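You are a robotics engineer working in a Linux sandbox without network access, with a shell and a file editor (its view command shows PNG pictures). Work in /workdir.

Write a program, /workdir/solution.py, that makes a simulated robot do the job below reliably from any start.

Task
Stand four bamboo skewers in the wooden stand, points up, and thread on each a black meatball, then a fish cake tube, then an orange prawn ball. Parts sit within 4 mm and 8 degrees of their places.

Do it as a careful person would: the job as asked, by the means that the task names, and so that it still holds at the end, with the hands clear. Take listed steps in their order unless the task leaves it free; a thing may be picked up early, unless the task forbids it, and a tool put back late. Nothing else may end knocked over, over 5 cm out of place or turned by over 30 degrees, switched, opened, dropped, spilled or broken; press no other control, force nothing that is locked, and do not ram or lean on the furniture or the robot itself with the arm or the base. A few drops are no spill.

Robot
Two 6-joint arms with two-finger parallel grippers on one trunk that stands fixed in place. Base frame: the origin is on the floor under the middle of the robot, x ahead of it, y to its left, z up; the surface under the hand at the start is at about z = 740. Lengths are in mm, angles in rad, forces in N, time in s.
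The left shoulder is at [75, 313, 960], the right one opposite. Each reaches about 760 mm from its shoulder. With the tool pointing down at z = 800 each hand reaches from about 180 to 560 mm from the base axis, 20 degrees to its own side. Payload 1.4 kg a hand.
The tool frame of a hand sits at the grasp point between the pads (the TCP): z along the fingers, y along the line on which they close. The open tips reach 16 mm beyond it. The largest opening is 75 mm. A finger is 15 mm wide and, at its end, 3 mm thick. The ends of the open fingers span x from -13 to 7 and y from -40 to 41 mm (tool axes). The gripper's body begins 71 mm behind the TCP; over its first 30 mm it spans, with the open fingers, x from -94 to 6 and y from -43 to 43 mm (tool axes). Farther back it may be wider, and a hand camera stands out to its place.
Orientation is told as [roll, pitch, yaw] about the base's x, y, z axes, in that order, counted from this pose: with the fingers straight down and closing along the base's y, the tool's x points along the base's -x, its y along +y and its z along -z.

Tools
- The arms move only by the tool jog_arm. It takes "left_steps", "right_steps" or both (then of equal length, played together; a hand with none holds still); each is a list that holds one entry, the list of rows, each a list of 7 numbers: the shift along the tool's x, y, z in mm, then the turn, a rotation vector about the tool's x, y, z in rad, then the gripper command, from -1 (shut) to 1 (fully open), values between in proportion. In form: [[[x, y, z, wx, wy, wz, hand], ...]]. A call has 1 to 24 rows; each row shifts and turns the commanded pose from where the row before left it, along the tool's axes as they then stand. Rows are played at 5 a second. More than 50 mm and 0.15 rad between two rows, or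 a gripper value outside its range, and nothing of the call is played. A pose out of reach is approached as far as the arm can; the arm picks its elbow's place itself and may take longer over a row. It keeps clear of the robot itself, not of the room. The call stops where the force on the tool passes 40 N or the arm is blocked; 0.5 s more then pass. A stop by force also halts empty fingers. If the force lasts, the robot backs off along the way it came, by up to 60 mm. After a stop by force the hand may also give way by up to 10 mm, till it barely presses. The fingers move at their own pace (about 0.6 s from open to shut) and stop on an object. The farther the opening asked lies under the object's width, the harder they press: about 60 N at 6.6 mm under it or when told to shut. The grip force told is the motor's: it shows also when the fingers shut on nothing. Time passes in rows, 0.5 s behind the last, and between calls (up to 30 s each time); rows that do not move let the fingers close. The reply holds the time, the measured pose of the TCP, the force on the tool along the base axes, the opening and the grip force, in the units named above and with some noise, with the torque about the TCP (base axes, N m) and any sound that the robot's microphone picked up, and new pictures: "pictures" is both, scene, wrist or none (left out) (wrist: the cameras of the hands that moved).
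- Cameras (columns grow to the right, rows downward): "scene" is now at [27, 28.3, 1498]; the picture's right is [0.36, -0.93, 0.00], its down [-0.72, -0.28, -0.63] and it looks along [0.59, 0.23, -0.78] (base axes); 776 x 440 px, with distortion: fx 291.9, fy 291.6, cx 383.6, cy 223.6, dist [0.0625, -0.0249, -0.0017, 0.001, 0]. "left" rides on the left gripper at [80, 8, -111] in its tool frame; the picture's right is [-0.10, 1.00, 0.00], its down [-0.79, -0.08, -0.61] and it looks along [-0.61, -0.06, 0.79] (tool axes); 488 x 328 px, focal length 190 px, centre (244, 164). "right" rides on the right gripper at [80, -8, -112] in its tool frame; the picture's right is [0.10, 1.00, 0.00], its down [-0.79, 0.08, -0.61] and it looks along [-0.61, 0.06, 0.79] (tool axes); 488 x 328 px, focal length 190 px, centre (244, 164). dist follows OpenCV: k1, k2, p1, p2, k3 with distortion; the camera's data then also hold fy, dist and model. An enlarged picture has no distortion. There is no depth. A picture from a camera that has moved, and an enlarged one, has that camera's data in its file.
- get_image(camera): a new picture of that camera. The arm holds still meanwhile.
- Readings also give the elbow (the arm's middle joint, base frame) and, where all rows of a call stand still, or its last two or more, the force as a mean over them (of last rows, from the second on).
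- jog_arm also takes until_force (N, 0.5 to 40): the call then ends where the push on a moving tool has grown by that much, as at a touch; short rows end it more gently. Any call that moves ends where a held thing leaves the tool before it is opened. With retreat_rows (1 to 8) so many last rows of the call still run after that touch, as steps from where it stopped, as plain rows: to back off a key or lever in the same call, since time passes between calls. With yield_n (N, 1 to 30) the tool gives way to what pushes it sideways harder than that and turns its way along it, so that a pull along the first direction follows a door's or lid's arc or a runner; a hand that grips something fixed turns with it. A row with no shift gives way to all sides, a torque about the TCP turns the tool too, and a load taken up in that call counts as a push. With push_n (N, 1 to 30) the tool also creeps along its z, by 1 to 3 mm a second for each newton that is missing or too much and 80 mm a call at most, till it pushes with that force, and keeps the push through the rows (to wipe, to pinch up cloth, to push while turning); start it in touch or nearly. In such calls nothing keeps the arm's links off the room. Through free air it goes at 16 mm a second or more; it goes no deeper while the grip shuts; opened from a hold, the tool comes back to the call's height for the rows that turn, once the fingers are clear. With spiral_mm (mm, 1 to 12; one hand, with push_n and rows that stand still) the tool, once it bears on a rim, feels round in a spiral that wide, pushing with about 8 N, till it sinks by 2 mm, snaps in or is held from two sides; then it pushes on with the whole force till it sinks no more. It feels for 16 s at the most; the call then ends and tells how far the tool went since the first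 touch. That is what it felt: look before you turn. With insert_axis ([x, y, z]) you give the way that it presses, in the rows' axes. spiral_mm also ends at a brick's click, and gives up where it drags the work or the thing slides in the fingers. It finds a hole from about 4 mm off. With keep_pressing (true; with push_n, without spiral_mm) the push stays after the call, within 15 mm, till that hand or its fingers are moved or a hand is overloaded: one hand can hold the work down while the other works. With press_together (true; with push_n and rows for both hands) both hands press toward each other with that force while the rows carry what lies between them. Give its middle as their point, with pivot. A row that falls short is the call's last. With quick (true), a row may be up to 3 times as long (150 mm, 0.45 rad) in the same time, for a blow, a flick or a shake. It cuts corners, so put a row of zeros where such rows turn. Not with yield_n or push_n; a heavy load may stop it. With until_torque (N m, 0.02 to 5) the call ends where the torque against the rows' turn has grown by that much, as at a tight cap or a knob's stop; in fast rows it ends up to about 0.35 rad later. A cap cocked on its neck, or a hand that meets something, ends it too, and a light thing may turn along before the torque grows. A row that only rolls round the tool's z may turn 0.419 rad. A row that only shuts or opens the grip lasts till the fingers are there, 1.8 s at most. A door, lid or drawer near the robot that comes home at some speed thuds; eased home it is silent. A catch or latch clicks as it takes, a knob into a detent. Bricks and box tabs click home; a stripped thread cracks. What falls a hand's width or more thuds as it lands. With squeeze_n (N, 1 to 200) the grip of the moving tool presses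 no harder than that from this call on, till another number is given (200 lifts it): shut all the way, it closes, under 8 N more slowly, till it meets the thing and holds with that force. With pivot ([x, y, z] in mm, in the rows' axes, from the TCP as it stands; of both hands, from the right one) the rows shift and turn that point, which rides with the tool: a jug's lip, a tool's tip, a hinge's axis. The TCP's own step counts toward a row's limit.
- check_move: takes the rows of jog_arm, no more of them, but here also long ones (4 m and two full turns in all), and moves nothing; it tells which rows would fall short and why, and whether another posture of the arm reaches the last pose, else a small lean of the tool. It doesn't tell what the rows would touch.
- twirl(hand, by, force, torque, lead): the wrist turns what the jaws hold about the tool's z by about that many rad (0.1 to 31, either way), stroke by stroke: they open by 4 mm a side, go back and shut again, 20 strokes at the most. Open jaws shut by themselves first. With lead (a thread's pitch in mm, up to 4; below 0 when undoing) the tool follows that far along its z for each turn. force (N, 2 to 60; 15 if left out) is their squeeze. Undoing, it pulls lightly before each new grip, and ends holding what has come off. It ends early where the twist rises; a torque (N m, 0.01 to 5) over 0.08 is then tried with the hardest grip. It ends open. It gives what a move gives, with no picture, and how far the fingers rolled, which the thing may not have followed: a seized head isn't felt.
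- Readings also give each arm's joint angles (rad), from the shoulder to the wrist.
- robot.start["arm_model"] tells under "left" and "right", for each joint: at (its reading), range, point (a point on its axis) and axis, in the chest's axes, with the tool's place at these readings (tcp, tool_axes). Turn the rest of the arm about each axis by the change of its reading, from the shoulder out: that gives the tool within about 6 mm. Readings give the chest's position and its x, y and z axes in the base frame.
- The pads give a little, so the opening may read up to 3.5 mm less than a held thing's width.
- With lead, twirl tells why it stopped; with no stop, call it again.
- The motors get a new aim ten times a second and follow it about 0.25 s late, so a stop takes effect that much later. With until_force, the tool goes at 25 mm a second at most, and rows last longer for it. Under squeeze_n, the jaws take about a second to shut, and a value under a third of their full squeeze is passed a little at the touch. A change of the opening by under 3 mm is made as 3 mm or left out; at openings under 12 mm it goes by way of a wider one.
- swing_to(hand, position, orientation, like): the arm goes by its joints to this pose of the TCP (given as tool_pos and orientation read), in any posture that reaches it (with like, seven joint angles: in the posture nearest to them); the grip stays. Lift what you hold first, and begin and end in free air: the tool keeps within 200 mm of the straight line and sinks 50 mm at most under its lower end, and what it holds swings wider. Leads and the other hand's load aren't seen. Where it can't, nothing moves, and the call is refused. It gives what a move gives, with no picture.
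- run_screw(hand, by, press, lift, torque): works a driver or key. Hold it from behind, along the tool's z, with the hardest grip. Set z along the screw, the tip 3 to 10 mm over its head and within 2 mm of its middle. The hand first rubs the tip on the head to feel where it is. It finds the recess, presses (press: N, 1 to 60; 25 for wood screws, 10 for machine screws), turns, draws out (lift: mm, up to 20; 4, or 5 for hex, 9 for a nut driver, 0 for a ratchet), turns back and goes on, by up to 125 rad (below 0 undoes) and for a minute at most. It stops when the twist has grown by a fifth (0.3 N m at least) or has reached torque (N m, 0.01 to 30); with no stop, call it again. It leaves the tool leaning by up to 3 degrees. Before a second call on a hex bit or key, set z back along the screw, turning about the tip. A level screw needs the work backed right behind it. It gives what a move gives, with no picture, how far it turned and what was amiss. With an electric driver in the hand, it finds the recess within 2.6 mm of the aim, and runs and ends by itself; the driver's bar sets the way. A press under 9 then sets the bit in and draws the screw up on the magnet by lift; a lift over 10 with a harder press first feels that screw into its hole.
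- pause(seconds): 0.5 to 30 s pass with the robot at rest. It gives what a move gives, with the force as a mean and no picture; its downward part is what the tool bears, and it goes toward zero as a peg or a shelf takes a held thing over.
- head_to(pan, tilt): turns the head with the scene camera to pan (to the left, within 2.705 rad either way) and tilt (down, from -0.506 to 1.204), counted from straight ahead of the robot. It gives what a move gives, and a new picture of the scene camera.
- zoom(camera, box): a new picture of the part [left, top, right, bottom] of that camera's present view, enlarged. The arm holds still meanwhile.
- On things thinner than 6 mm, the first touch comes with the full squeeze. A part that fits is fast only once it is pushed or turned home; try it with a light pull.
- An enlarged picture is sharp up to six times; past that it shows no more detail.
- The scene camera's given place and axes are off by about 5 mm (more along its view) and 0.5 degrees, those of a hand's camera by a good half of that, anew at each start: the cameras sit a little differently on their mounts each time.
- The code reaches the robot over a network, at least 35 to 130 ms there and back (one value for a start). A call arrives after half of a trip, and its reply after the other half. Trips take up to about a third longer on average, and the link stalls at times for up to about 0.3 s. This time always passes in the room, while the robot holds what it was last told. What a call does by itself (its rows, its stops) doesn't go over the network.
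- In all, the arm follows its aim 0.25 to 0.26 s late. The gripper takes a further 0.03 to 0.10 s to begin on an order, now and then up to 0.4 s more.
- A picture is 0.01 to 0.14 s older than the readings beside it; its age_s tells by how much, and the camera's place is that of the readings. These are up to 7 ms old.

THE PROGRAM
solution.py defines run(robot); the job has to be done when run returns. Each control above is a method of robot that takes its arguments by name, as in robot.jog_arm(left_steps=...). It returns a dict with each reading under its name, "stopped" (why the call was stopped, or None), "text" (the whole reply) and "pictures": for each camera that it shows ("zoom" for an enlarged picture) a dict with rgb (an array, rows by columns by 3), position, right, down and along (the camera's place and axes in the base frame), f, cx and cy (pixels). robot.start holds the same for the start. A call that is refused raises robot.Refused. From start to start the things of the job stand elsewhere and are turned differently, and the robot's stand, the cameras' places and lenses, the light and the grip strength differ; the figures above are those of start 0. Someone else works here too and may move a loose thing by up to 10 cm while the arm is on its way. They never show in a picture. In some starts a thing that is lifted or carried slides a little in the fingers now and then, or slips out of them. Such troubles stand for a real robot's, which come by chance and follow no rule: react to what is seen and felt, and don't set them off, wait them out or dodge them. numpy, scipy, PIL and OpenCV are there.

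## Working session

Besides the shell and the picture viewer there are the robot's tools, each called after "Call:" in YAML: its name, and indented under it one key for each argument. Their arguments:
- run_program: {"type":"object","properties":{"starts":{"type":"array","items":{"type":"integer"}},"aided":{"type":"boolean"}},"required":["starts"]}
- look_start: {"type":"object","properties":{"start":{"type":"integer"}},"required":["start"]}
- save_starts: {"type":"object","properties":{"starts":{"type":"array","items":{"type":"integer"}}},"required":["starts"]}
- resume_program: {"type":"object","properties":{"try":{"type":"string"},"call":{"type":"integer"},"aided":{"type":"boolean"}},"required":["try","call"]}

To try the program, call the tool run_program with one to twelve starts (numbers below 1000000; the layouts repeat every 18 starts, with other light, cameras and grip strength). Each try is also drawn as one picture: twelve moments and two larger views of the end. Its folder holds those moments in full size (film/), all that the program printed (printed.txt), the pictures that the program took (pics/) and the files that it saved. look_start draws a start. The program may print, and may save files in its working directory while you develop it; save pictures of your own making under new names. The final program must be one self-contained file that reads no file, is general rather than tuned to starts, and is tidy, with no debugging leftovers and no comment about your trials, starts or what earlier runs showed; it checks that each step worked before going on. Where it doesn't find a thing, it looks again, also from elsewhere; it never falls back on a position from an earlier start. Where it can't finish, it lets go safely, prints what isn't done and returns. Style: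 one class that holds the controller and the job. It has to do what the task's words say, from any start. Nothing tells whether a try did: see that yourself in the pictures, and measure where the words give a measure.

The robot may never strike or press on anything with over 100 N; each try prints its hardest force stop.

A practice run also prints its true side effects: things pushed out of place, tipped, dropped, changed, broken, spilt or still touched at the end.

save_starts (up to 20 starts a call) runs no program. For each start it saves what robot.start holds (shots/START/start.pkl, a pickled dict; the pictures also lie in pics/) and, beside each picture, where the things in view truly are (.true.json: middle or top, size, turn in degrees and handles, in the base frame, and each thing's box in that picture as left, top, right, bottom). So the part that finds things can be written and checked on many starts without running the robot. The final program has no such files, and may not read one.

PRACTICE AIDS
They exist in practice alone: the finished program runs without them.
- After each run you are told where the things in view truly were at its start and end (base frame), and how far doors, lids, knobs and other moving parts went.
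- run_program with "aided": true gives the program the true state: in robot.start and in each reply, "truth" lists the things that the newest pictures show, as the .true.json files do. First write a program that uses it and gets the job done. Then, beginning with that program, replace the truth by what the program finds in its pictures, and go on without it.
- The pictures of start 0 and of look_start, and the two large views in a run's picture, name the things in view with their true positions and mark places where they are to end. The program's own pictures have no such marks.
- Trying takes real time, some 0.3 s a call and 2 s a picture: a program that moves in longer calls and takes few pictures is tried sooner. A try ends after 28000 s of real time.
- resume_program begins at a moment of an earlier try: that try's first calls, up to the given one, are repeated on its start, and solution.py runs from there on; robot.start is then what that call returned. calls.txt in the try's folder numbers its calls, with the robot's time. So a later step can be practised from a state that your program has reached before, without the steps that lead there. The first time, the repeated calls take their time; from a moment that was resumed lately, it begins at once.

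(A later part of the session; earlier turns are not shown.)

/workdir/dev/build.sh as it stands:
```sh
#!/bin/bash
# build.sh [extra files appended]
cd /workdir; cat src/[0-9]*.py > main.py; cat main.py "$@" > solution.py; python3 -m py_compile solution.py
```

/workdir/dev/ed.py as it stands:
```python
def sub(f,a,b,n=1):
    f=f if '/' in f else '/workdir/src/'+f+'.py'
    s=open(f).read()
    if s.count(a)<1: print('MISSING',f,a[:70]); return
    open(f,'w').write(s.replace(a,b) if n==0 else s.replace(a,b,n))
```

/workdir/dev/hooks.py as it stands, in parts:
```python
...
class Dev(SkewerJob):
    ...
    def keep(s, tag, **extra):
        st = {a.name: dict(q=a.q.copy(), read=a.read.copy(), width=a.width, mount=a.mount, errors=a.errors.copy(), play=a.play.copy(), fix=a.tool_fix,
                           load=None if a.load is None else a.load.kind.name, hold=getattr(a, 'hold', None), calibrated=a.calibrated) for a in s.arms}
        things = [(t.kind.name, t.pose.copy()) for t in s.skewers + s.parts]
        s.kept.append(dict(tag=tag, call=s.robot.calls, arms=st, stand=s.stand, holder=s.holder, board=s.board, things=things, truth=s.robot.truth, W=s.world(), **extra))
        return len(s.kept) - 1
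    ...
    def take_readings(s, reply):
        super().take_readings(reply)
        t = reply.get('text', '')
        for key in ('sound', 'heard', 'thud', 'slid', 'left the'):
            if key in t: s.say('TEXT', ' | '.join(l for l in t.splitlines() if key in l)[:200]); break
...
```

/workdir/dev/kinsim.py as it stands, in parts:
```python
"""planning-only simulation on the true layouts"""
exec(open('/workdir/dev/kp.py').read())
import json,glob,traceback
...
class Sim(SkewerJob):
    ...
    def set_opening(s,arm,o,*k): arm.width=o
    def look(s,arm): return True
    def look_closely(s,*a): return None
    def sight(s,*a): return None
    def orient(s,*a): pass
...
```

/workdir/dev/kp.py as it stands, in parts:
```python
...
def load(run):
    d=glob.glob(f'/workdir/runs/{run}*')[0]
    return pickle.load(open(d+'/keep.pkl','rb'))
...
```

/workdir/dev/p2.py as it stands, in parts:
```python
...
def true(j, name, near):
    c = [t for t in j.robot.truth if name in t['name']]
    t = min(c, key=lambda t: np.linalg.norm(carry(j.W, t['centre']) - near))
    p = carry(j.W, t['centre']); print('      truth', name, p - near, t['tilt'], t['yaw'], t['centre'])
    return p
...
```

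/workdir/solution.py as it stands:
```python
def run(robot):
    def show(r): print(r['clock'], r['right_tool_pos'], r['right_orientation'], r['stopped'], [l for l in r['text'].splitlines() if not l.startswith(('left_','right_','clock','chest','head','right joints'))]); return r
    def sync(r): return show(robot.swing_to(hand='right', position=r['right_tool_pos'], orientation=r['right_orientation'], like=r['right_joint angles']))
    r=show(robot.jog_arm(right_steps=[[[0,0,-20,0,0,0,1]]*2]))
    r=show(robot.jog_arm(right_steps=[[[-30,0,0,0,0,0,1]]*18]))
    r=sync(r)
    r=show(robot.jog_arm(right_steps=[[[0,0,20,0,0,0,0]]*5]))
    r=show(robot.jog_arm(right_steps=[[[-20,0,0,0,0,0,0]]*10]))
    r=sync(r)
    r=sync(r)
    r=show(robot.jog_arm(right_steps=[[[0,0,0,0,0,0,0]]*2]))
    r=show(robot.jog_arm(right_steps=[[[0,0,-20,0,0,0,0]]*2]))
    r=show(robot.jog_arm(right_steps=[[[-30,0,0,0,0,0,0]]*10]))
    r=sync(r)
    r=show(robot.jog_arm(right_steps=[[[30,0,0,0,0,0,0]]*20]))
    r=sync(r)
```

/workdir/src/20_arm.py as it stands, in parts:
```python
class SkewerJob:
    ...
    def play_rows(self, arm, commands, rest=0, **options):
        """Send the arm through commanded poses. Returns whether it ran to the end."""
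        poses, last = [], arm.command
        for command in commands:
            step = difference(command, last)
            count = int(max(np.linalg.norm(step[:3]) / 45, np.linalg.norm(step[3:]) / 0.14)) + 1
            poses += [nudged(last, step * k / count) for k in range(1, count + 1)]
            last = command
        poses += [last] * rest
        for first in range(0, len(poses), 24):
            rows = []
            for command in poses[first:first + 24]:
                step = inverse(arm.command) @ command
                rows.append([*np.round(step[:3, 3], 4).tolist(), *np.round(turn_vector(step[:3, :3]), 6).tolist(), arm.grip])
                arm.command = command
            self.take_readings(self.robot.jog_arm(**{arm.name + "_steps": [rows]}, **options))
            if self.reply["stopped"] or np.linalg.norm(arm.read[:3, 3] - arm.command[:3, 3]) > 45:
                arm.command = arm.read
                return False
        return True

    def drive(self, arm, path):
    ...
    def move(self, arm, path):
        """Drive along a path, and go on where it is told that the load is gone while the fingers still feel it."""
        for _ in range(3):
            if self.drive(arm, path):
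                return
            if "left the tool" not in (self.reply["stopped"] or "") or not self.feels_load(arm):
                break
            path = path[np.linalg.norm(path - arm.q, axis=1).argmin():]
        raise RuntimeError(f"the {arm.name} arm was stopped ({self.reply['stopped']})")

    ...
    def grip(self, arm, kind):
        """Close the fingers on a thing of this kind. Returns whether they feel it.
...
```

```bash
cd /workdir; cat > /tmp/e.py <<'EOF'
import sys; sys.path.insert(0,'/workdir/dev')
from ed import sub
sub('20_arm','''            if self.reply["stopped"] or np.linalg.norm(arm.read[:3, 3] - arm.command[:3, 3]) > 45:
                arm.command = arm.read
                return False
        return True
''','''            if self.reply["stopped"]:
                arm.command = arm.read
                return False
            if "out of reach" in self.reply["text"] or np.linalg.norm(arm.read[:3, 3] - arm.command[:3, 3]) > 45:
                self.stay(arm)
                return False
        return True

    def stay(self, arm):
        """Make the place where an arm is its commanded one."""
        position, orientation, like = (self.reply[arm.name + key] for key in ("_tool_pos", "_orientation", "_joint angles"))
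        arm.command = arm.read
        self.take_readings(self.robot.swing_to(hand=arm.name, position=position, orientation=orientation, like=like))
''')
sub('20_arm','''f"the {arm.name} arm was stopped ({self.reply['stopped']})"''','''f"the {arm.name} arm didn't get through ({self.reply['stopped'] or 'it fell short'})"''')
sub('/workdir/dev/kinsim.py','    def look(s,arm): return True\n','    def look(s,arm): return True\n    def grip(s,arm,kind): arm.width=getattr(kind,"grip",2.5); return True\n')
EOF
python3 /tmp/e.py; dev/build.sh dev/hooks.py; (python3 dev/kinsim.py 0 4 5 6 7 9 > /tmp/k1.txt 2>&1 &  python3 dev/kinsim.py 11 12 14 15 16 17 > /tmp/k2.txt 2>&1; wait); cat /tmp/k1.txt /tmp/k2.txt
```

```text
0 26s y0 110 n 12 MOVE Rp[-98,-129](5,20) down(311,50,lean 0) Lm[-32,292](14,35) Lm[36,196](0,35) Lm[66,326](15,35) Lm[-169,193](-47,35) Lf[77,264](8,35) Lf[135,338](15,35) Lf[151,72](-23,35) Lf[178,127](-6,35) Lp[-165,-59](-44,35) Lp[-102,-11](3,30) Rp[-114,-235](30,40) Rp[-108,-182](12,35)
4 27s y0 -40 n 12 MOVE Lm[-98,250](-3,20) down(351,-20,lean 0) Rm[-125,19](43,35) Lm[54,224](-13,35) Lm[-71,168](-26,35) Lm[-18,308](-4,45) Lf[79,302](-4,35) Lf[116,344](0,35) Rf[98,-61](21,35) Lf[105,90](-37,45) Rp[14,-199](8,35) Rp[-110,-232](5,35) Rp[-124,-146](21,35) Rp[-39,-165](14,35)
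5 23s y0 60 n 12 MOVE Lm[-141,124](38,-24) down(291,-60,lean 0) Lm[-66,283](6,35) Lm[-16,266](3,35) Lm[-6,214](-3,35) Rm[-185,-120](57,35) Lf[82,223](-1,35) Lf[162,322](8,35) Rf[120,-69](28,35) Lf[176,-15](-47,45) Lp[-129,-27](-42,35) Lp[-124,-84](-59,35) Rp[-114,-149](34,35) Rp[-135,-246](34,35)
6 18s y0 60 n 12 Lm[-61,214](-4,35) Lm[-60,269](4,35) Lm[55,332](11,35) Lm[-139,185](-35,35) Lf[72,233](0,35) Lf[212,229](-1,40) Lf[207,61](-28,45) Lf[223,-21](-10,50) Lp[-129,9](-38,35) Rp[-14,-222](18,40) Rp[-77,-202](24,35) Rp[-129,-247](33,35)
7 21s y0 60 n 12 MOVE Lm[-98,221](-3,20) down(472,221,lean 0) Lm[-4,161](-10,35) Lm[24,337](12,35) Lm[-134,62](-32,35) Lm[-63,302](9,35) Lf[68,231](-1,35) Lf[140,205](-3,35) Lf[165,303](6,35) Lf[187,-55](-38,50) Lp[-131,-79](-60,35) Rp[2,-283](10,40) Rp[-110,-245](20,35) Rp[-101,-151](-2,30)
9 26s y0 -40 n 12 MOVE Rp[-134,-246](0,-24) down(351,20,lean 0) Lm[20,318](-2,35) Lm[-31,209](-18,35) Lm[-79,260](-13,35) Lm[-133,305](-31,45) Lf[75,261](-9,35) Lf[170,312](-2,35) Lf[218,124](-18,50) Rf[216,-8](21,50) Rp[-129,-118](26,35) Rp[-139,-70](34,35) Rp[13,-179](10,35) Rp[-125,60](59,35)
11 26s y0 60 n 12 MOVE Rp[-98,-124](0,25) down(291,60,lean 0) MOVE Lm[-148,175](38,-14) down(291,-60,lean 0) Lm[62,300](7,35) Lm[-84,124](-19,35) Lm[-117,230](-13,35) Rm[-185,-120](58,35) Lf[93,250](1,35) Lf[136,1](-47,35) Rf[139,-64](28,35) Lf[223,292](-7,45) Lp[-185,0](-58,35) Lp[-113,-68](-21,35) Rp[-128,-198](29,35) Rp[38,-285](9,35)
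12 25s y0 60 n 12 MOVE Lm[-137,14](38,-4) down(351,-20,lean 0) MOVE Rp[-119,-253](16,-9) down(291,60,lean 0) Lm[-139,73](-31,35) Lm[2,309](9,35) Lm[-131,262](40,35) Rm[-125,-80](43,35) Lf[98,212](-63,35) Lf[98,254](1,35) Lf[178,341](9,35) Lf[169,-54](-50,45) Lp[-185,0](-58,35) Rp[-125,-162](34,40) Rp[-46,-203](22,35) Rp[34,-149](61,35)
14 32s y0 -40 n 12 MOVE Rp[-98,-119](0,20) down(289,58,lean 0) MOVE Lm[-98,114](0,25) down(291,-60,lean 0) MOVE Rp[-142,-204](16,-24) down(472,-201,lean 0) Rm[-185,-20](57,35) Rm[-128,45](58,35) Lm[-18,342](0,35) Lm[-125,206](-36,45) Lf[86,251](-10,35) Rf[90,-58](21,30) Lf[156,167](-16,35) Lf[222,270](-6,45) Lp[-187,98](-58,35) Rp[-4,-161](13,35) Rp[-126,-51](35,35) Rp[-77,-35](21,35)
15 22s y0 -40 n 12 MOVE Lm[-137,332](5,20) down(450,121,lean 8) Lm[43,164](-20,35) Lm[28,210](-16,35) Lm[-26,161](-24,35) Rm[-104,39](-4,30) Lf[89,344](0,35) Lf[141,222](-11,35) Lf[124,87](-25,35) Lf[149,131](-20,45) Rp[56,-282](-2,35) Rp[-139,-20](40,35) Rp[-52,-182](12,35) Rp[3,-164](12,35)
16 28s y0 -40 n 12 MOVE Lm[-140,59](-130,45) down(349,-18,lean 0) MOVE Rp[-148,-300](16,-19) down(472,-201,lean 24) MOVE Rp[-4,-161](13,20) down(472,-200,lean 0) Rm[-127,21](44,35) Lm[-136,103](-40,35) Lm[-121,181](-28,35) Lm[-64,286](-8,45) Lf[78,337](0,35) Rf[78,-137](-10,35) Rf[136,-10](48,35) Lf[218,262](-6,45) Rp[-4,-160](13,35) Rp[-134,-90](30,35) Rp[-37,-284](-3,35) Rp[-104,-193](0,35)
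17 19s y0 60 n 12 MOVE Rp[-111,-156](14,45) down(349,18,lean 0) MOVE Rp[-149,-111](0,20) down(469,-161,lean 9) Lm[-127,52](-32,35) Lm[-75,184](-9,35) Lm[13,274](4,35) Lm[-122,236](23,35) Lf[73,226](-1,35) Lf[105,114](-13,35) Lf[212,312](6,40) Rf[164,-67](26,40) Lp[-127,-41](-44,35) Rp[-134,-172](33,40) Rp[-7,-221](18,35) Rp[-128,-285](26,35)
```

Call:
run_program:
  starts: [0,16,6,4]
  aided: true

```text
start 0: the program ran to its end; ended at 784 s after 638 calls; force stops 0; side effects: none; picture: runs/026_start0/film.png
truly, at the start (base frame, mm): bamboo skewer middle [662.0, -70.0, 834.0], turned -90.0 degrees; pierced meatball middle [543.0, 436.0, 762.0], turned -56.0 degrees; fish cake tube middle [655.0, 237.0, 763.0], turned -42.0 degrees; pierced prawn ball middle [369.0, -72.0, 752.0], turned -72.0 degrees; bamboo skewer middle [662.0, -110.0, 834.0], turned -90.0 degrees; pierced meatball middle [445.0, 402.0, 762.0], turned -11.0 degrees; fish cake tube middle [554.0, 374.0, 763.0], turned -69.0 degrees; pierced prawn ball middle [363.0, -125.0, 752.0], turned 166.0 degrees; bamboo skewer middle [662.0, -150.0, 834.0], turned -90.0 degrees; pierced meatball middle [308.0, 303.0, 752.0], turned -160.0 degrees; fish cake tube middle [628.0, 182.0, 763.0], turned 49.0 degrees; pierced prawn ball middle [375.0, 99.0, 752.0], turned -7.0 degrees; bamboo skewer middle [662.0, -190.0, 834.0], turned -90.0 degrees; pierced meatball middle [513.0, 306.0, 762.0], turned -142.0 degrees; fish cake tube middle [612.0, 448.0, 763.0], turned 129.0 degrees; pierced prawn ball middle [379.0, -19.0, 752.0], turned -126.0 degrees
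truly, at the end (base frame, mm): bamboo skewer middle [477.0, 35.0, 836.0], turned -94.0 degrees; pierced meatball middle [475.0, 185.0, 824.0], turned -87.0 degrees; fish cake tube middle [478.0, 34.0, 849.0], turned -45.0 degrees; pierced prawn ball middle [478.0, 84.0, 875.0], turned -77.0 degrees; bamboo skewer middle [478.0, 85.0, 836.0], turned -91.0 degrees; pierced meatball middle [476.0, 135.0, 824.0], turned -36.0 degrees; fish cake tube middle [477.0, 185.0, 849.0], turned -88.0 degrees; pierced prawn ball middle [477.0, 135.0, 875.0], turned 147.0 degrees; bamboo skewer middle [477.0, 135.0, 836.0], turned -90.0 degrees; pierced meatball middle [477.0, 35.0, 824.0], turned -121.0 degrees; fish cake tube middle [477.0, 85.0, 849.0], turned 52.0 degrees; pierced prawn ball middle [476.0, 34.0, 875.0], turned -19.0 degrees; bamboo skewer middle [476.0, 185.0, 836.0], turned -90.0 degrees; pierced meatball middle [478.0, 84.0, 824.0], turned -147.0 degrees; fish cake tube middle [478.0, 134.0, 849.0], turned 98.0 degrees; pierced prawn ball middle [476.0, 185.0, 875.0], turned -146.0 degrees
clock 784 calls 638 pics 286 cpu 44

start 16: the program ran to its end; ended at 860 s after 737 calls; force stops 0; side effects: none; picture: runs/026_start16/film.png
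truly, at the start (base frame, mm): bamboo skewer middle [662.0, -220.0, 834.0], turned -90.0 degrees; pierced meatball middle [337.0, 19.0, 753.0], turned -147.0 degrees; fish cake tube middle [555.0, -177.0, 763.0], turned -66.0 degrees; pierced prawn ball middle [440.0, -324.0, 762.0], turned 122.0 degrees; bamboo skewer middle [662.0, -260.0, 834.0], turned -90.0 degrees; pierced meatball middle [341.0, 63.0, 752.0], turned 85.0 degrees; fish cake tube middle [555.0, 297.0, 763.0], turned 42.0 degrees; pierced prawn ball middle [373.0, -233.0, 752.0], turned -170.0 degrees; bamboo skewer middle [662.0, -300.0, 834.0], turned -90.0 degrees; pierced meatball middle [356.0, 141.0, 752.0], turned -178.0 degrees; fish cake tube middle [613.0, -50.0, 763.0], turned -3.0 degrees; pierced prawn ball middle [329.0, -340.0, 753.0], turned 125.0 degrees; bamboo skewer middle [662.0, -340.0, 834.0], turned -90.0 degrees; pierced meatball middle [413.0, 246.0, 762.0], turned 77.0 degrees; fish cake tube middle [695.0, 222.0, 763.0], turned 136.0 degrees; pierced prawn ball middle [343.0, -130.0, 752.0], turned 10.0 degrees
truly, at the end (base frame, mm): bamboo skewer middle [477.0, -115.0, 836.0], turned -93.0 degrees; pierced meatball middle [476.0, 34.0, 824.0], turned 45.0 degrees; fish cake tube middle [482.0, -17.0, 849.0], turned -109.0 degrees; pierced prawn ball middle [477.0, 35.0, 875.0], turned -159.0 degrees; bamboo skewer middle [477.0, -65.0, 836.0], turned -91.0 degrees; pierced meatball middle [477.0, -115.0, 824.0], turned 118.0 degrees; fish cake tube middle [478.0, 36.0, 849.0], turned 8.0 degrees; pierced prawn ball middle [477.0, -115.0, 875.0], turned -146.0 degrees; bamboo skewer middle [480.0, -15.0, 836.0], turned -91.0 degrees; pierced meatball middle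 [476.0, -65.0, 824.0], turned 134.0 degrees; fish cake tube middle [475.0, -66.0, 849.0], turned -45.0 degrees; pierced prawn ball middle [483.0, -15.0, 875.0], turned -116.0 degrees; bamboo skewer middle [477.0, 35.0, 836.0], turned -90.0 degrees; pierced meatball middle [480.0, -14.0, 824.0], turned 73.0 degrees; fish cake tube middle [477.0, -115.0, 849.0], turned 143.0 degrees; pierced prawn ball middle [477.0, -65.0, 875.0], turned -14.0 degrees
clock 860 calls 737 pics 332 cpu 50

start 6: the program ran to its end; ended at 715 s after 586 calls; force stops 0; side effects: none; picture: runs/026_start6/film.png
truly, at the start (base frame, mm): bamboo skewer middle [662.0, -120.0, 834.0], turned -90.0 degrees; pierced meatball middle [416.0, 274.0, 762.0], turned 7.0 degrees; fish cake tube middle [684.0, 121.0, 763.0], turned -120.0 degrees; pierced prawn ball middle [400.0, -142.0, 762.0], turned 157.0 degrees; bamboo skewer middle [662.0, -160.0, 834.0], turned -90.0 degrees; pierced meatball middle [532.0, 392.0, 762.0], turned -157.0 degrees; fish cake tube middle [549.0, 293.0, 763.0], turned -68.0 degrees; pierced prawn ball middle [348.0, 69.0, 752.0], turned 29.0 degrees; bamboo skewer middle [662.0, -200.0, 834.0], turned -90.0 degrees; pierced meatball middle [417.0, 329.0, 762.0], turned -162.0 degrees; fish cake tube middle [700.0, 39.0, 763.0], turned -96.0 degrees; pierced prawn ball middle [348.0, -187.0, 752.0], turned 17.0 degrees; bamboo skewer middle [662.0, -240.0, 834.0], turned -90.0 degrees; pierced meatball middle [338.0, 245.0, 752.0], turned -160.0 degrees; fish cake tube middle [689.0, 289.0, 763.0], turned -40.0 degrees; pierced prawn ball middle [463.0, -162.0, 762.0], turned 153.0 degrees
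truly, at the end (base frame, mm): bamboo skewer middle [479.0, -15.0, 836.0], turned -94.0 degrees; pierced meatball middle [480.0, 85.0, 824.0], turned 9.0 degrees; fish cake tube middle [476.0, 34.0, 849.0], turned -102.0 degrees; pierced prawn ball middle [484.0, 85.0, 875.0], turned 141.0 degrees; bamboo skewer middle [476.0, 35.0, 836.0], turned -91.0 degrees; pierced meatball middle [476.0, 135.0, 824.0], turned 170.0 degrees; fish cake tube middle [478.0, 134.0, 849.0], turned -91.0 degrees; pierced prawn ball middle [477.0, 135.0, 875.0], turned 47.0 degrees; bamboo skewer middle [481.0, 85.0, 836.0], turned -90.0 degrees; pierced meatball middle [476.0, 34.0, 824.0], turned 173.0 degrees; fish cake tube middle [480.0, -15.0, 849.0], turned -97.0 degrees; pierced prawn ball middle [480.0, -16.0, 875.0], turned 17.0 degrees; bamboo skewer middle [477.0, 135.0, 836.0], turned -89.0 degrees; pierced meatball middle [479.0, -16.0, 824.0], turned -126.0 degrees; fish cake tube middle [484.0, 85.0, 849.0], turned -40.0 degrees; pierced prawn ball middle [477.0, 35.0, 875.0], turned 150.0 degrees
clock 715 calls 586 pics 272 cpu 33

start 4: the program ran to its end; ended at 869 s after 688 calls; force stops 0; side effects: none; picture: runs/026_start4/film.png
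truly, at the start (base frame, mm): bamboo skewer middle [662.0, -220.0, 834.0], turned -90.0 degrees; pierced meatball middle [406.0, 128.0, 762.0], turned -128.0 degrees; fish cake tube middle [575.0, -101.0, 763.0], turned 49.0 degrees; pierced prawn ball middle [353.0, -186.0, 752.0], turned -43.0 degrees; bamboo skewer middle [662.0, -260.0, 834.0], turned -90.0 degrees; pierced meatball middle [379.0, 210.0, 753.0], turned -159.0 degrees; fish cake tube middle [556.0, 262.0, 763.0], turned 45.0 degrees; pierced prawn ball middle [491.0, -239.0, 762.0], turned 83.0 degrees; bamboo skewer middle [662.0, -300.0, 834.0], turned -90.0 degrees; pierced meatball middle [459.0, 268.0, 762.0], turned 18.0 degrees; fish cake tube middle [582.0, 50.0, 763.0], turned -88.0 degrees; pierced prawn ball middle [367.0, -272.0, 752.0], turned 95.0 degrees; bamboo skewer middle [662.0, -340.0, 834.0], turned -90.0 degrees; pierced meatball middle [531.0, 184.0, 762.0], turned -121.0 degrees; fish cake tube middle [593.0, 304.0, 763.0], turned 148.0 degrees; pierced prawn ball middle [438.0, -205.0, 762.0], turned 10.0 degrees
truly, at the end (base frame, mm): bamboo skewer middle [478.0, -115.0, 836.0], turned -92.0 degrees; pierced meatball middle [478.0, -116.0, 824.0], turned -110.0 degrees; fish cake tube middle [479.0, -64.0, 849.0], turned 10.0 degrees; pierced prawn ball middle [478.0, -115.0, 875.0], turned -40.0 degrees; bamboo skewer middle [478.0, -65.0, 836.0], turned -90.0 degrees; pierced meatball middle [478.0, 34.0, 824.0], turned 162.0 degrees; fish cake tube middle [477.0, 35.0, 849.0], turned 16.0 degrees; pierced prawn ball middle [483.0, -15.0, 875.0], turned 85.0 degrees; bamboo skewer middle [480.0, -15.0, 836.0], turned -91.0 degrees; pierced meatball middle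 [480.0, -15.0, 824.0], turned 11.0 degrees; fish cake tube middle [477.0, -113.0, 849.0], turned -73.0 degrees; pierced prawn ball middle [477.0, 35.0, 875.0], turned 164.0 degrees; bamboo skewer middle [477.0, 35.0, 836.0], turned -91.0 degrees; pierced meatball middle [478.0, -66.0, 824.0], turned 177.0 degrees; fish cake tube middle [481.0, -15.0, 849.0], turned 132.0 degrees; pierced prawn ball middle [479.0, -65.0, 875.0], turned -11.0 degrees
Looking again, as the right arm finds no free way to [477. -64. 953.].
clock 869 calls 688 pics 316 cpu 56
```

```bash
cd /workdir; cat > dev/lean.py <<'EOF'
import sys,re,glob
for run in sys.argv[1:]:
    L=open(glob.glob(f'/workdir/runs/{run}*')[0]+'/log.txt').read().splitlines()
    out=[];cur=None
    for l in L:
        m=re.search(r'c(\d+) +thread (\w+) skewer\[ *([\d.-]+) +([\d.-]+)',l)
        if m: cur=[f'c{m[1]} {m[2][0]} y{float(m[4]):.0f}:'];out.append(cur)
        elif 'STEP' in l: cur=None
        elif cur is not None and 'skewer share' in l:
            m=re.search(r'\] \[ *([\d.-]+) +([\d.-]+) +[\d.-]+ *\].*tilt ([\d.]+)/([\d.-]+)',l)
            if m: cur.append(f'({m[1]},{m[2]})/{float(m[4]):.0f}')
    print(run);[print('  ',*o) for o in out]
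EOF
python3 dev/lean.py 026_start16 026_start6 026_start4; grep -h "opening .* ->" runs/026_start*/log.txt | awk '$5<27 && $5>17 && $9>0.0 {print $5,$8,$9}' | sort -n | tr '\n' ';'; grep -c TEXT runs/026_start*/log.txt
```

```text
026_start16
   c316 r y29: (0.02,0.55)/0 (-0.12,0.6)/0 (0.03,-0.03)/0
   c354 l y-20: (0.03,-0.13)/0 (0.02,-0.31)/0 (-0.04,0.19)/0
   c382 l y-70: (0.,0.03)/0 (-0.01,-0.12)/0 (-0.14,-0.16)/0
   c415 l y-120: (-0.11,-0.18)/0 (-0.12,-0.14)/0 (-0.34,0.01)/0 (-0.08,-0.01)/0
   c456 l y30: (0.28,0.)/0 (0.07,-0.39)/0 (0.03,0.11)/0
   c491 r y-20: (-0.02,-0.15)/0 (-0.05,-0.3)/0 (-0.11,-0.12)/0
   c523 r y-70: (0.1,-0.62)/0 (0.04,-0.72)/0 (-0.02,-0.19)/0
   c565 l y-120: (-0.13,-0.26)/0 (-0.2,-0.14)/0 (-0.05,-0.17)/0
   c603 r y29: (0.37,0.01)/0 (0.78,-0.06)/0 (0.32,-0.24)/0 (0.27,0.08)/0
   c645 r y-21: (0.03,-0.49)/0 (0.08,-1.49)/0 (-0.03,2.46)/3
   c680 r y-71: (0.2,-0.93)/0 (0.2,-1.29)/0 (0.13,-1.01)/0
   c712 r y-120: (0.,-0.46)/0 (0.3,-1.76)/1 (-0.03,-0.07)/0
026_start6
   c210 l y132: (0.04,-0.08)/0 (-0.56,-0.5)/1 (-0.05,-0.19)/0
   c241 l y82: (0.22,3.31)/4 (0.1,3.42)/3 (-0.04,3.87)/4
   c275 l y32: (0.11,-0.3)/0 (-0.01,-0.42)/0 (-0.,-0.35)/0
   c305 l y-18: (0.05,-0.61)/0 (-0.03,-0.85)/0 (0.09,-0.1)/0
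   c339 l y132: (-0.21,-0.67)/0 (-0.43,-1.13)/0 (-0.06,-0.05)/0
   c369 l y81: (0.07,3.47)/4 (0.06,3.26)/4 (-0.11,-0.62)/0
   c399 l y31: (0.08,-0.93)/0 (-0.05,-1.08)/0 (0.2,-0.4)/0
   c434 l y-18: (0.12,0.13)/0 (0.21,0.09)/0 (0.05,-0.15)/0
   c467 l y132: (-0.04,-0.08)/0 (-0.01,-0.24)/0 (0.05,-0.11)/0
   c501 r y81: (0.14,-0.45)/0 (0.17,-0.4)/0 (-0.01,3.98)/4
   c535 r y32: (0.28,-0.5)/0 (0.18,-0.45)/0 (-0.05,-0.01)/0
   c566 r y-18: (0.36,-0.32)/0 (0.36,-0.56)/0 (0.2,1.66)/2
026_start4
   c261 r y35: (-0.13,0.32)/0 (-0.3,0.21)/0 (-0.09,0.01)/0
   c297 l y-14: (0.15,-0.08)/0 (0.03,-0.38)/0 (-0.04,0.1)/0
   c328 l y-65: (-0.44,-0.24)/0 (-1.4,-1.13)/1 (-0.23,0.21)/0
   c363 l y-115: (0.03,-0.42)/0 (0.04,-0.92)/0 (0.03,0.06)/0
   c392 l y36: (-0.09,-0.21)/0 (-0.27,-0.83)/1 (-0.06,0.01)/0
   c426 l y-15: (0.08,-0.4)/0 (0.08,-0.34)/0 (-1.06,-1.12)/1 (-0.09,-0.23)/0
   c474 r y-64: (0.23,-0.41)/0 (0.08,-0.62)/0 (0.08,-0.33)/0 (0.01,-0.12)/0
   c486 r y-65: (0.2,0.11)/0 (0.17,-0.55)/1 (0.09,0.34)/0
   c523 l y-115: (0.,-0.05)/0 (-1.87,0.1)/2 (0.08,0.05)/0
   c569 r y35: (0.4,0.22)/0 (0.64,0.07)/0 (0.57,0.46)/0
   c603 r y-15: (0.2,-0.59)/0 (0.12,-0.9)/0 (0.07,2.68)/3
   c633 r y-65: (0.08,-0.16)/0 (0.06,-0.38)/0 (-0.07,-0.01)/0
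   c666 r y-115: (0.45,-0.18)/0 (0.49,-0.35)/0 (0.19,0.16)/0
20.3 19.8 1.0;20.5 20.3 1.2;20.7 19.9 1.5;20.7 19.9 1.9;20.7 20.1 1.7;20.7 20.1 2.0;20.7 20.2 1.3;20.9 20.3 1.2;20.9 20.3 1.4;20.9 20.4 1.4;20.9 20.7 2.4;21.1 20.1 1.3;21.1 20.1 1.8;21.1 20.5 1.3;21.1 20.5 1.8;21.5 20.5 1.4;23.0 22.6 0.1;23.0 22.8 0.1;23.0 22.8 0.1;23.0 22.8 0.1;23.0 23.0 0.1;23.0 23.0 0.1;23.0 23.2 0.1;23.0 23.2 0.1;23.0 23.2 0.1;24.4 23.8 1.9;24.5 23.9 1.5;25.0 24.5 1.3;25.2 24.6 0.4;25.2 24.6 1.6;25.3 24.3 1.3;25.3 24.7 0.4;25.3 24.7 1.3;25.3 24.7 1.9;25.5 24.7 0.6;25.6 25.0 1.3;25.6 25.1 1.2;25.6 25.1 1.8;25.6 25.1 1.9;26.0 25.1 1.0;26.0 25.2 0.8;26.0 25.2 1.8;26.0 25.4 1.0;26.0 25.4 2.1;26.0 25.5 1.1;26.0 25.5 1.2;26.2 25.9 2.8;26.2 25.9 3.9;26.4 25.7 1.7;26.4 25.8 3.4;26.4 25.8 3.4;26.8 25.7 0.6;26.8 26.1 1.8;26.8 26.2 1.5;26.8 26.2 1.7;26.8 26.2 2.0;26.8 26.2 2.6;26.8 26.5 2.3;26.9 26.4 1.6;26.9 26.4 1.9;26.9 26.4 2.8;runs/026_start0/log.txt:0
runs/026_start16/log.txt:0
runs/026_start4/log.txt:0
runs/026_start6/log.txt:1
```

```bash
cd /workdir; awk '/c501  thread/,/STEP/' runs/026_start6/log.txt | cut -c1-220 | tail -26;  awk '/c603  thread/,/STEP/' runs/026_start4/log.txt | cut -c1-220 | tail -22; grep TEXT runs/026_start6/log.txt
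```

```text
 620.1 c511     drive right 1 dq [ 0 -4  0  0  0  0] err [ 0.2  4.4 -3.7  0.6 -0.1 -0. ] [ 0.23  0.43 -1.21] F [-1.5, -2.4, -2.2] w 26.2 2.2 
 620.1 c511     = True
 621.5 c512    drive right 2 dq [ 0 24  0  0  0  0] err [  0.1  -6.1   9.  -10.8  -1.9   2.1] [0.34 0.99 1.13] F [-1.0, 0.1, 0.2] w 26.2 1.6 
 621.5 c512    = True
 621.5 c512   sight_threading right skewer[476.9  81.3 762.1]
 622.3 c513    look#204 right True [-0.23 -0.   -0.23] [ 0.1   0.05 -0.04]
 622.3 c515    fit#205 prawn ball share 0.75 moved [-0.29 -0.12 -0.09] [0. 0. 0.] est-true [-1.  -0.6  0.5] tilt 1.3/2.0
 622.3 c515    fit#206 skewer share 0.99 moved [ 0.01  0.03 -0.  ] [ 0.17 -0.4   0.  ] est-true [ 0.5 -0.2 -0. ] tilt 0.4/0.0
 622.3 c515    = [0.01 0.81 2.51]
 622.3 c515   glide right P[473.2  80.8 903.9] z[ 0.64  0.08 -0.77] 4
 624.5 c516    drive right 4 dq [  -2  -41  144 -131   -5  -12] err [ -0.1   5.  -12.2   7.9   0.1  -1.2] [0.54 0.45 0.74] F [4.0, 6.7, 0.3] w 26.2 1.9 
 624.5 c516   glide right P[473.5  80.9 893.9] z[ 0.64  0.08 -0.77] 4
 626.2 c517    drive right 3 dq [  2  -1  45 -45   0   2] err [ 2.7 -2.4 -5.7  2.1 -0.9  0.8] [-0.45  2.01  3.  ] F [4.6, 5.6, -0.6] w 26.2 2.0 
 626.2 c517   glide right P[473.8  81.  883.8] z[ 0.64  0.08 -0.77] 4
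 628.0 c518    drive right 4 dq [ -3   9  36 -38   1  -1] err [-2.2  6.8 -9.6  8.1  1.2 -0.8] [ 1.   -1.08 -1.11] F [-3.1, -3.2, 2.0] w 26.2 1.6 
 628.0 c518   settle right [ 2.19 -0.03  7.72] [477.02  81.4  876.5 ] [1.00,1.00,2.00]
 628.0 c518    = True
 628.0 c518   let_go right
 629.0 c519    opening right 39.0 () -> 39.1 0.1 
 629.0 c519   glide right P[474.1  80.5 944.8] z[ 0.63  0.08 -0.77] 8
 631.9 c520    drive right 9 dq [  -1   10 -277  267   -1   -1] err [-0.4 -2.3  0.3 -5.4 -0.3 -4.2] [0.94 0.55 1.67] F [-6.1, -6.8, -2.6] w 39.1 0.0 
 632.7 c521   look#207 right True [-0.03 -0.22 -0.05] [ 0.02  0.02 -0.02]
 632.7 c523   fit#208 skewer share 0.63 moved [-1.31 -0.38  0.23] [-0.01  3.98  0.14] est-true [-0.2 -0.3  0.1] tilt 4.0/4.0
 632.7 c523   fit#209 prawn ball share 0.84 moved [-0.28 -0.34  0.58] [0. 0. 0.] est-true [-0.7 -0.6  0.5] tilt 4.0/8.0
 632.7 c523   = True
 632.7 c523  STEP
 771.9 c610   sight_threading right skewer[481.7 -14.8 762. ]
 772.7 c611    look#240 right True [-0.01  0.11  0.05] [-0.02 -0.02 -0.05]
 772.7 c613    fit#241 prawn ball share 0.86 moved [ 0.32  0.15 -0.29] [-0. -0.  0.] est-true [-1.1 -0.8  0.6] tilt 2.2/2.0
 772.7 c613    fit#242 skewer share 0.84 moved [ 0.09 -0.08 -0.  ] [ 0.12 -0.9  -0.  ] est-true [-1.1 -0.2 -0. ] tilt 0.9/0.0
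 772.7 c613    = [ 0.13 -0.41  0.62]
 772.7 c613   glide right P[474.2 -16.1 904.6] z[ 0.55  0.1  -0.83] 4
 774.9 c614    drive right 4 dq [   2  -21  100 -119   11    0] err [ 0.2 -4.3  7.9 -6.8  1.   2.4] [-0.35 -0.27  0.01] F [4.2, 4.0, 0.3] w 25.7 1.8 
 774.9 c614   glide right P[474.9 -16.  894.5] z[ 0.55  0.1  -0.83] 4
 776.6 c615    drive right 3 dq [ -2  18  15 -28  -2  -4] err [ 2.6 -2.9  2.  -2.7 -0.3  2.6] [-0.66  1.34  1.  ] F [-0.3, -0.6, 2.3] w 25.7 2.0 
 776.6 c615   glide right P[475.5 -15.9 884.5] z[ 0.55  0.1  -0.83] 4
 778.0 c616    drive right 3 dq [ -3  15  20 -32   0  -3] err [ 2.1 -1.9  1.  -4.4  1.3  2.9] [0.09 1.31 1.04] F [0.5, 0.2, 1.7] w 25.7 1.7 
 778.0 c616   settle right [-1.    0.   10.28] [481.91 -14.73 876.5 ] [1.00,1.00,2.00]
 778.0 c616    = True
 778.0 c616   let_go right
 779.1 c617    opening right 39.0 () -> 38.6 0.0 
 779.1 c617   glide right P[476.3 -15.9 949.9] z[ 0.55  0.1  -0.83] 8
 781.9 c618    drive right 9 dq [  -6  -46 -194  238    0   -3] err [ 0.9 -4.1  8.7 -4.1  0.4 -1.9] [-1.09 -0.44 -0.65] F [0.8, 0.8, -3.5] w 38.6 0.0 
 782.8 c619   look#243 right True [ 0.69 -0.07 -0.21] [0.08 0.02 0.  ]
 782.8 c621   fit#244 skewer share 0.64 moved [-1.43 -0.44  0.  ] [0.07 2.68 0.06] est-true [-1.  -0.5 -0.1] tilt 2.7/3.0
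 782.8 c621   fit#245 prawn ball share 0.87 moved [0.48 0.42 1.06] [0. 0. 0.] est-true [-0.7 -0.1  0.9] tilt 2.7/3.0
 782.8 c621   = True
 782.8 c621  STEP
 362.6 c303    TEXT stopped in row 1 (left hand): the held thing left the tool; the commanded pose is now the measured one
```

```bash
cd /workdir; cat > dev/bias.py <<'EOF'
import sys,re,glob,numpy as np,collections
np.set_printoptions(precision=2,suppress=True)
S=collections.defaultdict(list)
for run in sys.argv[1:]:
  for d in glob.glob(f'/workdir/runs/{run}*'):
    arm=None
    for l in open(d+'/log.txt'):
        m=re.search(r'c(\d+) +thread (\w+) ',l)
        if m: arm=m[2];ph='held'
        elif 'STEP' in l: arm=None
        elif arm and 'let_go' in l: ph='seat'
        elif arm and 'fit#' in l:
            m=re.search(r'fit#\d+ (\w+).*est-true \[(.*?)\]',l)
            if m: S[m[1],ph,arm].append([float(x) for x in m[2].split()])
for k in sorted(S): a=np.array(S[k]);print(k,len(a),np.median(a,0),a.std(0))
EOF
python3 dev/bias.py 026_ 018_start9; python3 - <<'EOF'
import json,glob
d=json.load(open(glob.glob('/workdir/shots/0/pics/*scene*.true.json')[0])); d=d if isinstance(d,list) else d.get('things',d)
for t in d[:5]: print(t)
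EOF
```

```text
('fish', 'held', 'left') 35 [-0.5  0.2  0.3] [0.62 0.37 0.35]
('fish', 'held', 'right') 12 [ 0.   -0.25  0.05] [ 0.6  13.79  0.44]
('fish', 'seat', 'left') 16 [-0.6   0.1   0.95] [0.39 0.34 0.46]
('fish', 'seat', 'right') 4 [-0.25 -0.05  0.8 ] [0.22 0.24 0.17]
('meatball', 'held', 'left') 41 [0.2 0.  0.4] [0.54 0.41 0.29]
('meatball', 'held', 'right') 8 [ 0.3  -0.25  0.25] [0.6  0.39 0.29]
('meatball', 'seat', 'left') 18 [-0.3 -0.1  0.6] [0.49 0.31 0.38]
('meatball', 'seat', 'right') 2 [0.95 0.05 0.5 ] [0.15 0.25 0.6 ]
('prawn', 'held', 'left') 6 [0.   0.15 0.35] [0.51 0.18 0.26]
('prawn', 'held', 'right') 35 [-0.8 -0.4  0.6] [0.68 0.43 0.37]
('prawn', 'seat', 'left') 3 [-0.6  0.2  0. ] [0.39 0.16 0.14]
('prawn', 'seat', 'right') 17 [-0.6 -0.5  0.4] [0.45 0.34 0.4 ]
('skewer', 'held', 'left') 77 [-0.3  0.2 -0.1] [0.48 0.29 0.14]
('skewer', 'held', 'right') 51 [-0.4 -0.3  0. ] [0.58 0.4  0.12]
('skewer', 'seat', 'left') 37 [-0.4  0.2 -0.3] [0.49 0.35 0.17]
('skewer', 'seat', 'right') 23 [-0.7 -0.3 -0.1] [0.63 0.49 0.16]
{'name': 'bamboo skewer', 'centre': [662.0, -70.0, 834.0], 'size': [11.0, 4.0, 148.0], 'yaw': -90.0, 'tilt': 0, 'foot_top_z': [760.0, 908.0]}
{'name': 'pierced meatball', 'centre': [543.0, 436.0, 762.0], 'size': [27.0, 26.0, 25.0], 'yaw': -56.0, 'tilt': 0, 'foot_top_z': [750.0, 775.0], 'box': [320, 211, 329, 220]}
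{'name': 'fish cake tube', 'centre': [655.0, 237.0, 763.0], 'size': [22.0, 21.0, 26.0], 'yaw': -42.0, 'tilt': 0, 'foot_top_z': [750.0, 776.0], 'box': [389, 204, 396, 213]}
{'name': 'pierced prawn ball', 'centre': [369.0, -72.0, 752.0], 'size': [27.0, 26.0, 25.0], 'yaw': -72.0, 'tilt': 0, 'foot_top_z': [740.0, 765.0], 'box': [461, 315, 473, 327]}
{'name': 'bamboo skewer', 'centre': [662.0, -110.0, 834.0], 'size': [11.0, 4.0, 148.0], 'yaw': -90.0, 'tilt': 0, 'foot_top_z': [760.0, 908.0]}
```

View /workdir/runs/026_start6/film.png

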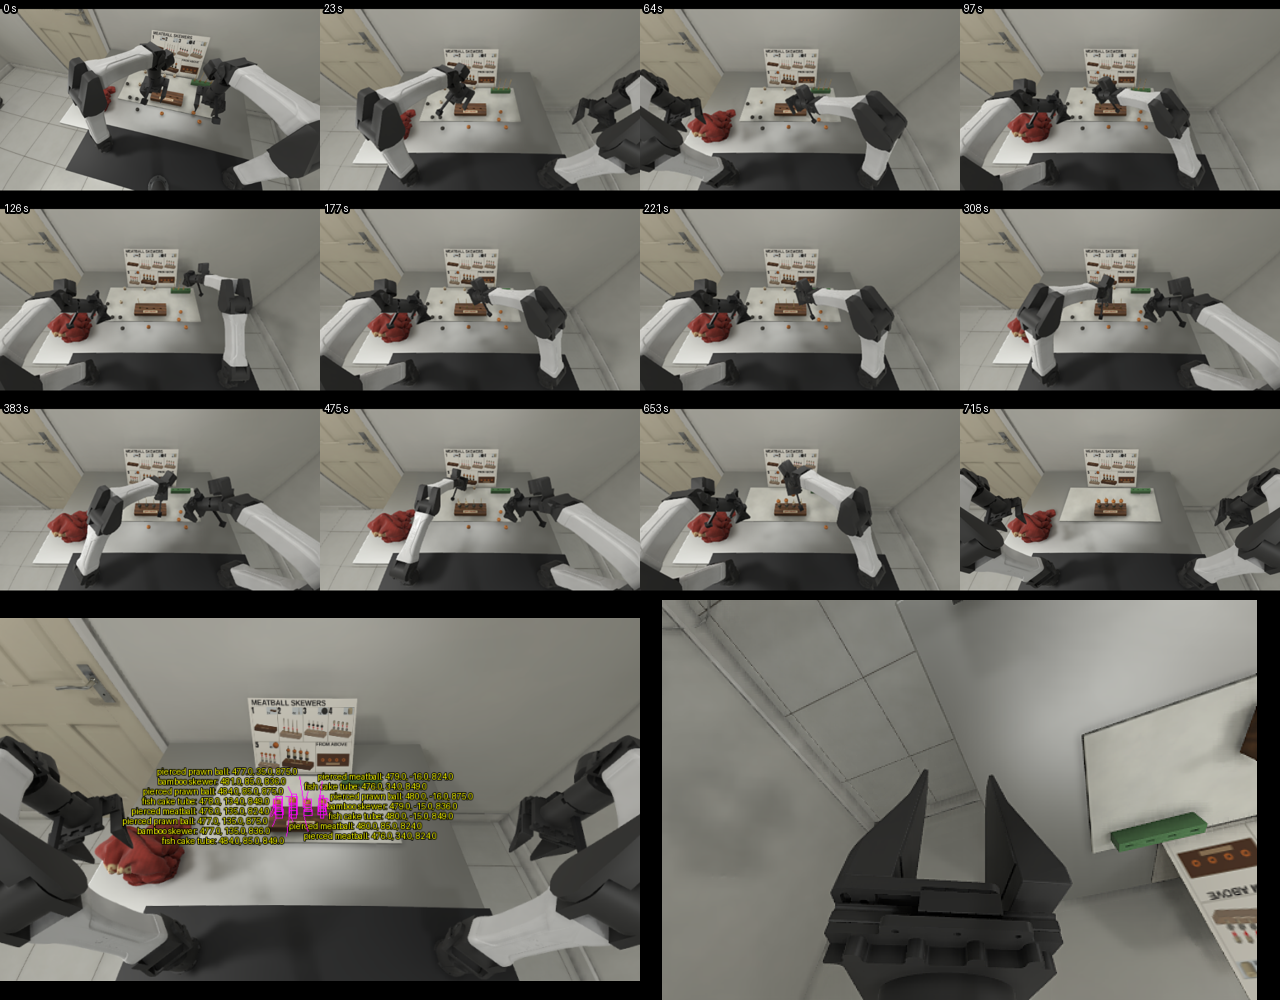

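```bash
cd /workdir; cat > dev/endtilt.py <<'EOF'
import sys,glob,pickle,numpy as np
sys.path.insert(0,'/workdir')
for run in sys.argv[1:]:
  for d in sorted(glob.glob(f'/workdir/runs/{run}*')):
    K=pickle.load(open(d+'/keep.pkl','rb'))
    T={}
    for k in K[-60:]:
        for t in k['truth']:
            if 'centre' in t and abs(t['centre'][0]-477)<12 and 815<t['centre'][2]<880:
                T[round((t['centre'][1]-K[-1]['stand'][1,3]-25)/50),round(t['centre'][2]/12.7)]=t
    print(d[-12:],' | '.join(' '.join('%s%d'%(t['name'].replace('pierced ','')[0],min(t['tilt'],180-t['tilt'])) for kk,t in sorted(T.items()) if kk[0]==s) for s in (-2,-1,0,1)))
EOF
python3 dev/endtilt.py 026_ 018_start9
```

```text
s/026_start0 m0 b0 f0 p0 | m0 b0 f1 p1 | m0 b0 f1 p1 | m0 b0 f1 p1
/026_start16 m0 b0 f0 p0 | m0 b0 f2 p2 | m3 b3 f3 p4 | m0 b0 f2 p2
s/026_start4 m0 b0 f1 p1 | m0 b0 f0 p0 | m3 b3 f3 p3 | m0 b0 f0 p0
s/026_start6 m2 b2 f2 p2 | m0 b0 f0 p0 | m4 b4 f7 p8 | m0 b0 f1 p1
s/018_start9 m0 b0 f0 p0 | m0 b0 f0 p0 | m0 b0 f3 p3 | m0 b0 f0 p0
```

```bash
cd /workdir; awk '/c45[0-9]  STEP|c46[0-9]  STEP/{p=1} p{print} /c486  thread/{exit}' runs/026_start4/log.txt | cut -c1-200 | head -60
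```

```text
 561.8 c458  STEP
 561.8 c458  fetch_food plan(right fish cake tube[ 579.9 -101.1  762.7] 1.61) skewer[481.4 -64.4 761.5]
 561.8 c458   watch left
 561.8 c458    travel left P[329.9 177.3 985. ] z[ 0.41 -0.58 -0.71]
 566.0 c459     drive left 10 dq [ -473 -1008   978  -101  -750  -975] err [ -7.6 -11.   -9.   15.   -6.1  -3.1] [-0.96  1.57  4.72] F [4.8, -4.4, 4.1] w 38.6 0.1 
 567.1 c460    opening left 75.0 () -> 74.9 0.0 
 567.9 c461    look#173 left True [-0.55 -0.14 -0.18] [ 0.07 -0.09 -0.03]
 569.0 c462   opening right 39.0 () -> 39.0 0.0 
 569.0 c462   travel right P[ 563.  -112.   814.8] z[ 0.48  0.31 -0.82]
 569.0 c462    travel left P[ 250.  470. 1000.] z[ 0.  0. -1.]
 573.7 c463     drive left 17 dq [-979  500 -569  728  511  295] err [  3.2  11.2 -17.3   8.1   0.6  -7.4] [2.06 1.35 1.41] F [-2.7, -3.3, -2.2] w 74.9 0.1 
 579.5 c464    drive right 20 dq [ 492 1136 -652 -646  562  760] err [-2.4  3.8  6.9  0.6 -0.7  0.1] [-2.35 -2.12 -4.38] F [-6.0, -2.4, 2.2] w 39.0 0.0 
 580.3 c465   look#174 right True [ 0.68 -0.09  0.31] [-0.02 -0.07 -0.01]
 580.3 c466   fit#175 fish cake tube share 0.98 moved [-1.1  -0.64  0.85] [0. 0. 0.] est-true [-0.9 -0.7  0.6] tilt 0.0/0.0
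 580.3 c466   close_on right fish cake tube[ 578.8 -101.7  763.6] [0.  0.  1.5] array
 580.3 c466    glide right P[ 574.5 -104.5  773.6] z[ 0.48  0.31 -0.82]
 582.4 c467     drive right 4 dq [  9 120 -49 -83   4   6] err [ -4.1   5.4 -13.8  13.5  -2.4  -1.5] [ 1.6  -1.47  0.14] F [-5.3, -2.0, 1.9] w 39.0 0.0 
 583.2 c468    look#176 right True [ 0.18 -0.21  0.09] [-0.02  0.   -0.01]
 583.2 c469    fit#177 fish cake tube share 1.00 moved [ 0.01 -0.1  -0.26] [0. 0. 0.] est-true [-0.9 -0.8  0.3] tilt 0.0/0.0
 583.2 c469    settle right [-1.   0.   7.5] [ 578.8  -101.84  764.79] [2.00,1.00,2.00]
 584.6 c470     drive right 1 dq [  0   7   0  -2 -12   0] err [ 2.6  1.6  0.8 -8.1  4.   2.1] [ 0.81  1.2  -0.23] F [-2.3, -1.2, 2.0] w 39.0 0.0 
 584.6 c470     = True
 585.6 c471    opening right 23.0 () -> 23.0 0.0 
 586.5 c472    opening right 20.9 () -> 20.3 1.4 
 586.5 c472   glide right P[ 563.  -112.   814.8] z[ 0.48  0.31 -0.82] 8
 588.9 c473    drive right 7 dq [ -11 -146   62   77   12  -10] err [ 0.9  4.4  0.9 -4.7  0.6  6.3] [-0.17  0.63 -2.03] F [3.9, 2.8, -1.7] w 20.3 2.1 
 588.9 c474   fit#178 fish cake tube share 1.00 moved [0.68 0.47 1.06] [ 0.78 -1.21 -0.  ] est-true [-0.1 -0.8 -0.1] tilt 1.6/0.0
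 588.9 c474  STEP
 588.9 c474  thread right skewer[481.4 -64.4 761.5]
 588.9 c474   travel right P[477.5 -64.2 953.4] z[ 0.55  0.05 -0.83]
 588.9 c474    RAISE the right arm finds no free way to [477. -64. 953.]
 588.9 c474  recover
 588.9 c475   fit#179 fish cake tube share 1.00 moved [ 0.23  0.2  -0.13] [ 0.28 -0.43 -0.  ] est-true [ 0.1 -0.6 -0.2] tilt 2.1/0.0
 588.9 c475  survey
 588.9 c475   travel right P[ 250. -470. 1000.] z[ 0.  0. -1.]
 599.3 c477    drive right 31 dq [-1080  -681   126  1161   147   -66] err [ -4.8   5.    5.1 -10.9  -6.    1. ] [ 1.05 -1.23 -2.73] F [-2.9, 3.1, -2.9] w 20.3 1.4 
 599.3 c477   find_fixtures
 599.3 c482   fit#180 fish cake tube share 0.94 moved [-0.22 -0.41  0.2 ] [0. 0. 0.] est-true [-0.2 -0.4  0.7] tilt 0.0/0.0
 599.3 c482   fit#181 meatball share 0.97 moved [ 0.54 -1.28  0.18] [0. 0. 0.] est-true [-0.5 -0.3  0.2] tilt 0.0/0.0
 599.3 c482   fit#182 skewer share 0.98 moved [ 0.09 -0.3  -0.03] [ 0.23 -0.41 -0.02] est-true [-0.4 -0.6 -0. ] tilt 0.5/0.0
 599.3 c482   fit#183 fish cake tube share 0.93 moved [-0.7  -0.28 -0.02] [0. 0. 0.] est-true [ 0.3 -0.3  0.5] tilt 0.0/0.0
 599.3 c482   fit#184 meatball share 0.97 moved [ 0.2  -0.36  0.09] [0. 0. 0.] est-true [ 0.2 -0.4  0.1] tilt 0.0/0.0
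 599.3 c482   fit#185 skewer share 0.96 moved [ 0.09 -0.17 -0.05] [ 0.08 -0.62  0.07] est-true [-0.7 -0.3 -0.1] tilt 0.6/0.0
 599.3 c482   fit#186 fish cake tube share 0.32 moved [-2.44 -0.06 -1.07] [0. 0. 0.] est-true [ -1.6 -50.1  -0.6] tilt 0.0/0.0
 599.3 c482   fit#187 meatball share 0.96 moved [ 0.03 -1.29  0.09] [0. 0. 0.] est-true [ 0.  -0.3  0.1] tilt 0.0/0.0
 599.3 c482   fit#188 skewer share 0.96 moved [ 0.01 -0.31 -0.04] [ 0.08 -0.33  0.01] est-true [-0.4 -0.4 -0. ] tilt 0.3/0.0
 599.3 c482   fit#189 meatball share 0.95 moved [ 0.74 -0.23  0.35] [0. 0. 0.] est-true [-0.3 -0.2  0.3] tilt 0.0/0.0
 599.3 c482   fit#190 skewer share 0.95 moved [ 0.01 -0.03 -0.03] [ 0.01 -0.12 -0.03] est-true [-0.1 -0.  -0. ] tilt 0.1/0.0
 599.3 c485   found fish cake tube[587.4  50.  762.7] [0. 0. 1.] est-true [ 0.3  0.  -0.3] tilt 0.0/0.0
 599.3 c485   found prawn ball[ 495.2 -238.8  762.2] [0. 0. 1.] est-true [-0.1 -0.   0.2] tilt 0.0/0.0
 599.3 c486   found prawn ball[ 357.2 -185.5  752.5] [0. 0. 1.] est-true [-0.2 -0.1  0.5] tilt 0.0/0.0
 599.3 c486   found prawn ball[ 442.2 -204.6  762.2] [0. 0. 1.] est-true [-0.1 -0.   0.2] tilt 0.0/0.0
 599.3 c486   found prawn ball[ 371.1 -271.5  752.5] [0. 0. 1.] est-true [-0.1 -0.1  0.5] tilt 0.0/0.0
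 599.3 c486  STEP
 599.3 c486  thread right skewer[481.8 -65.  762. ]
```

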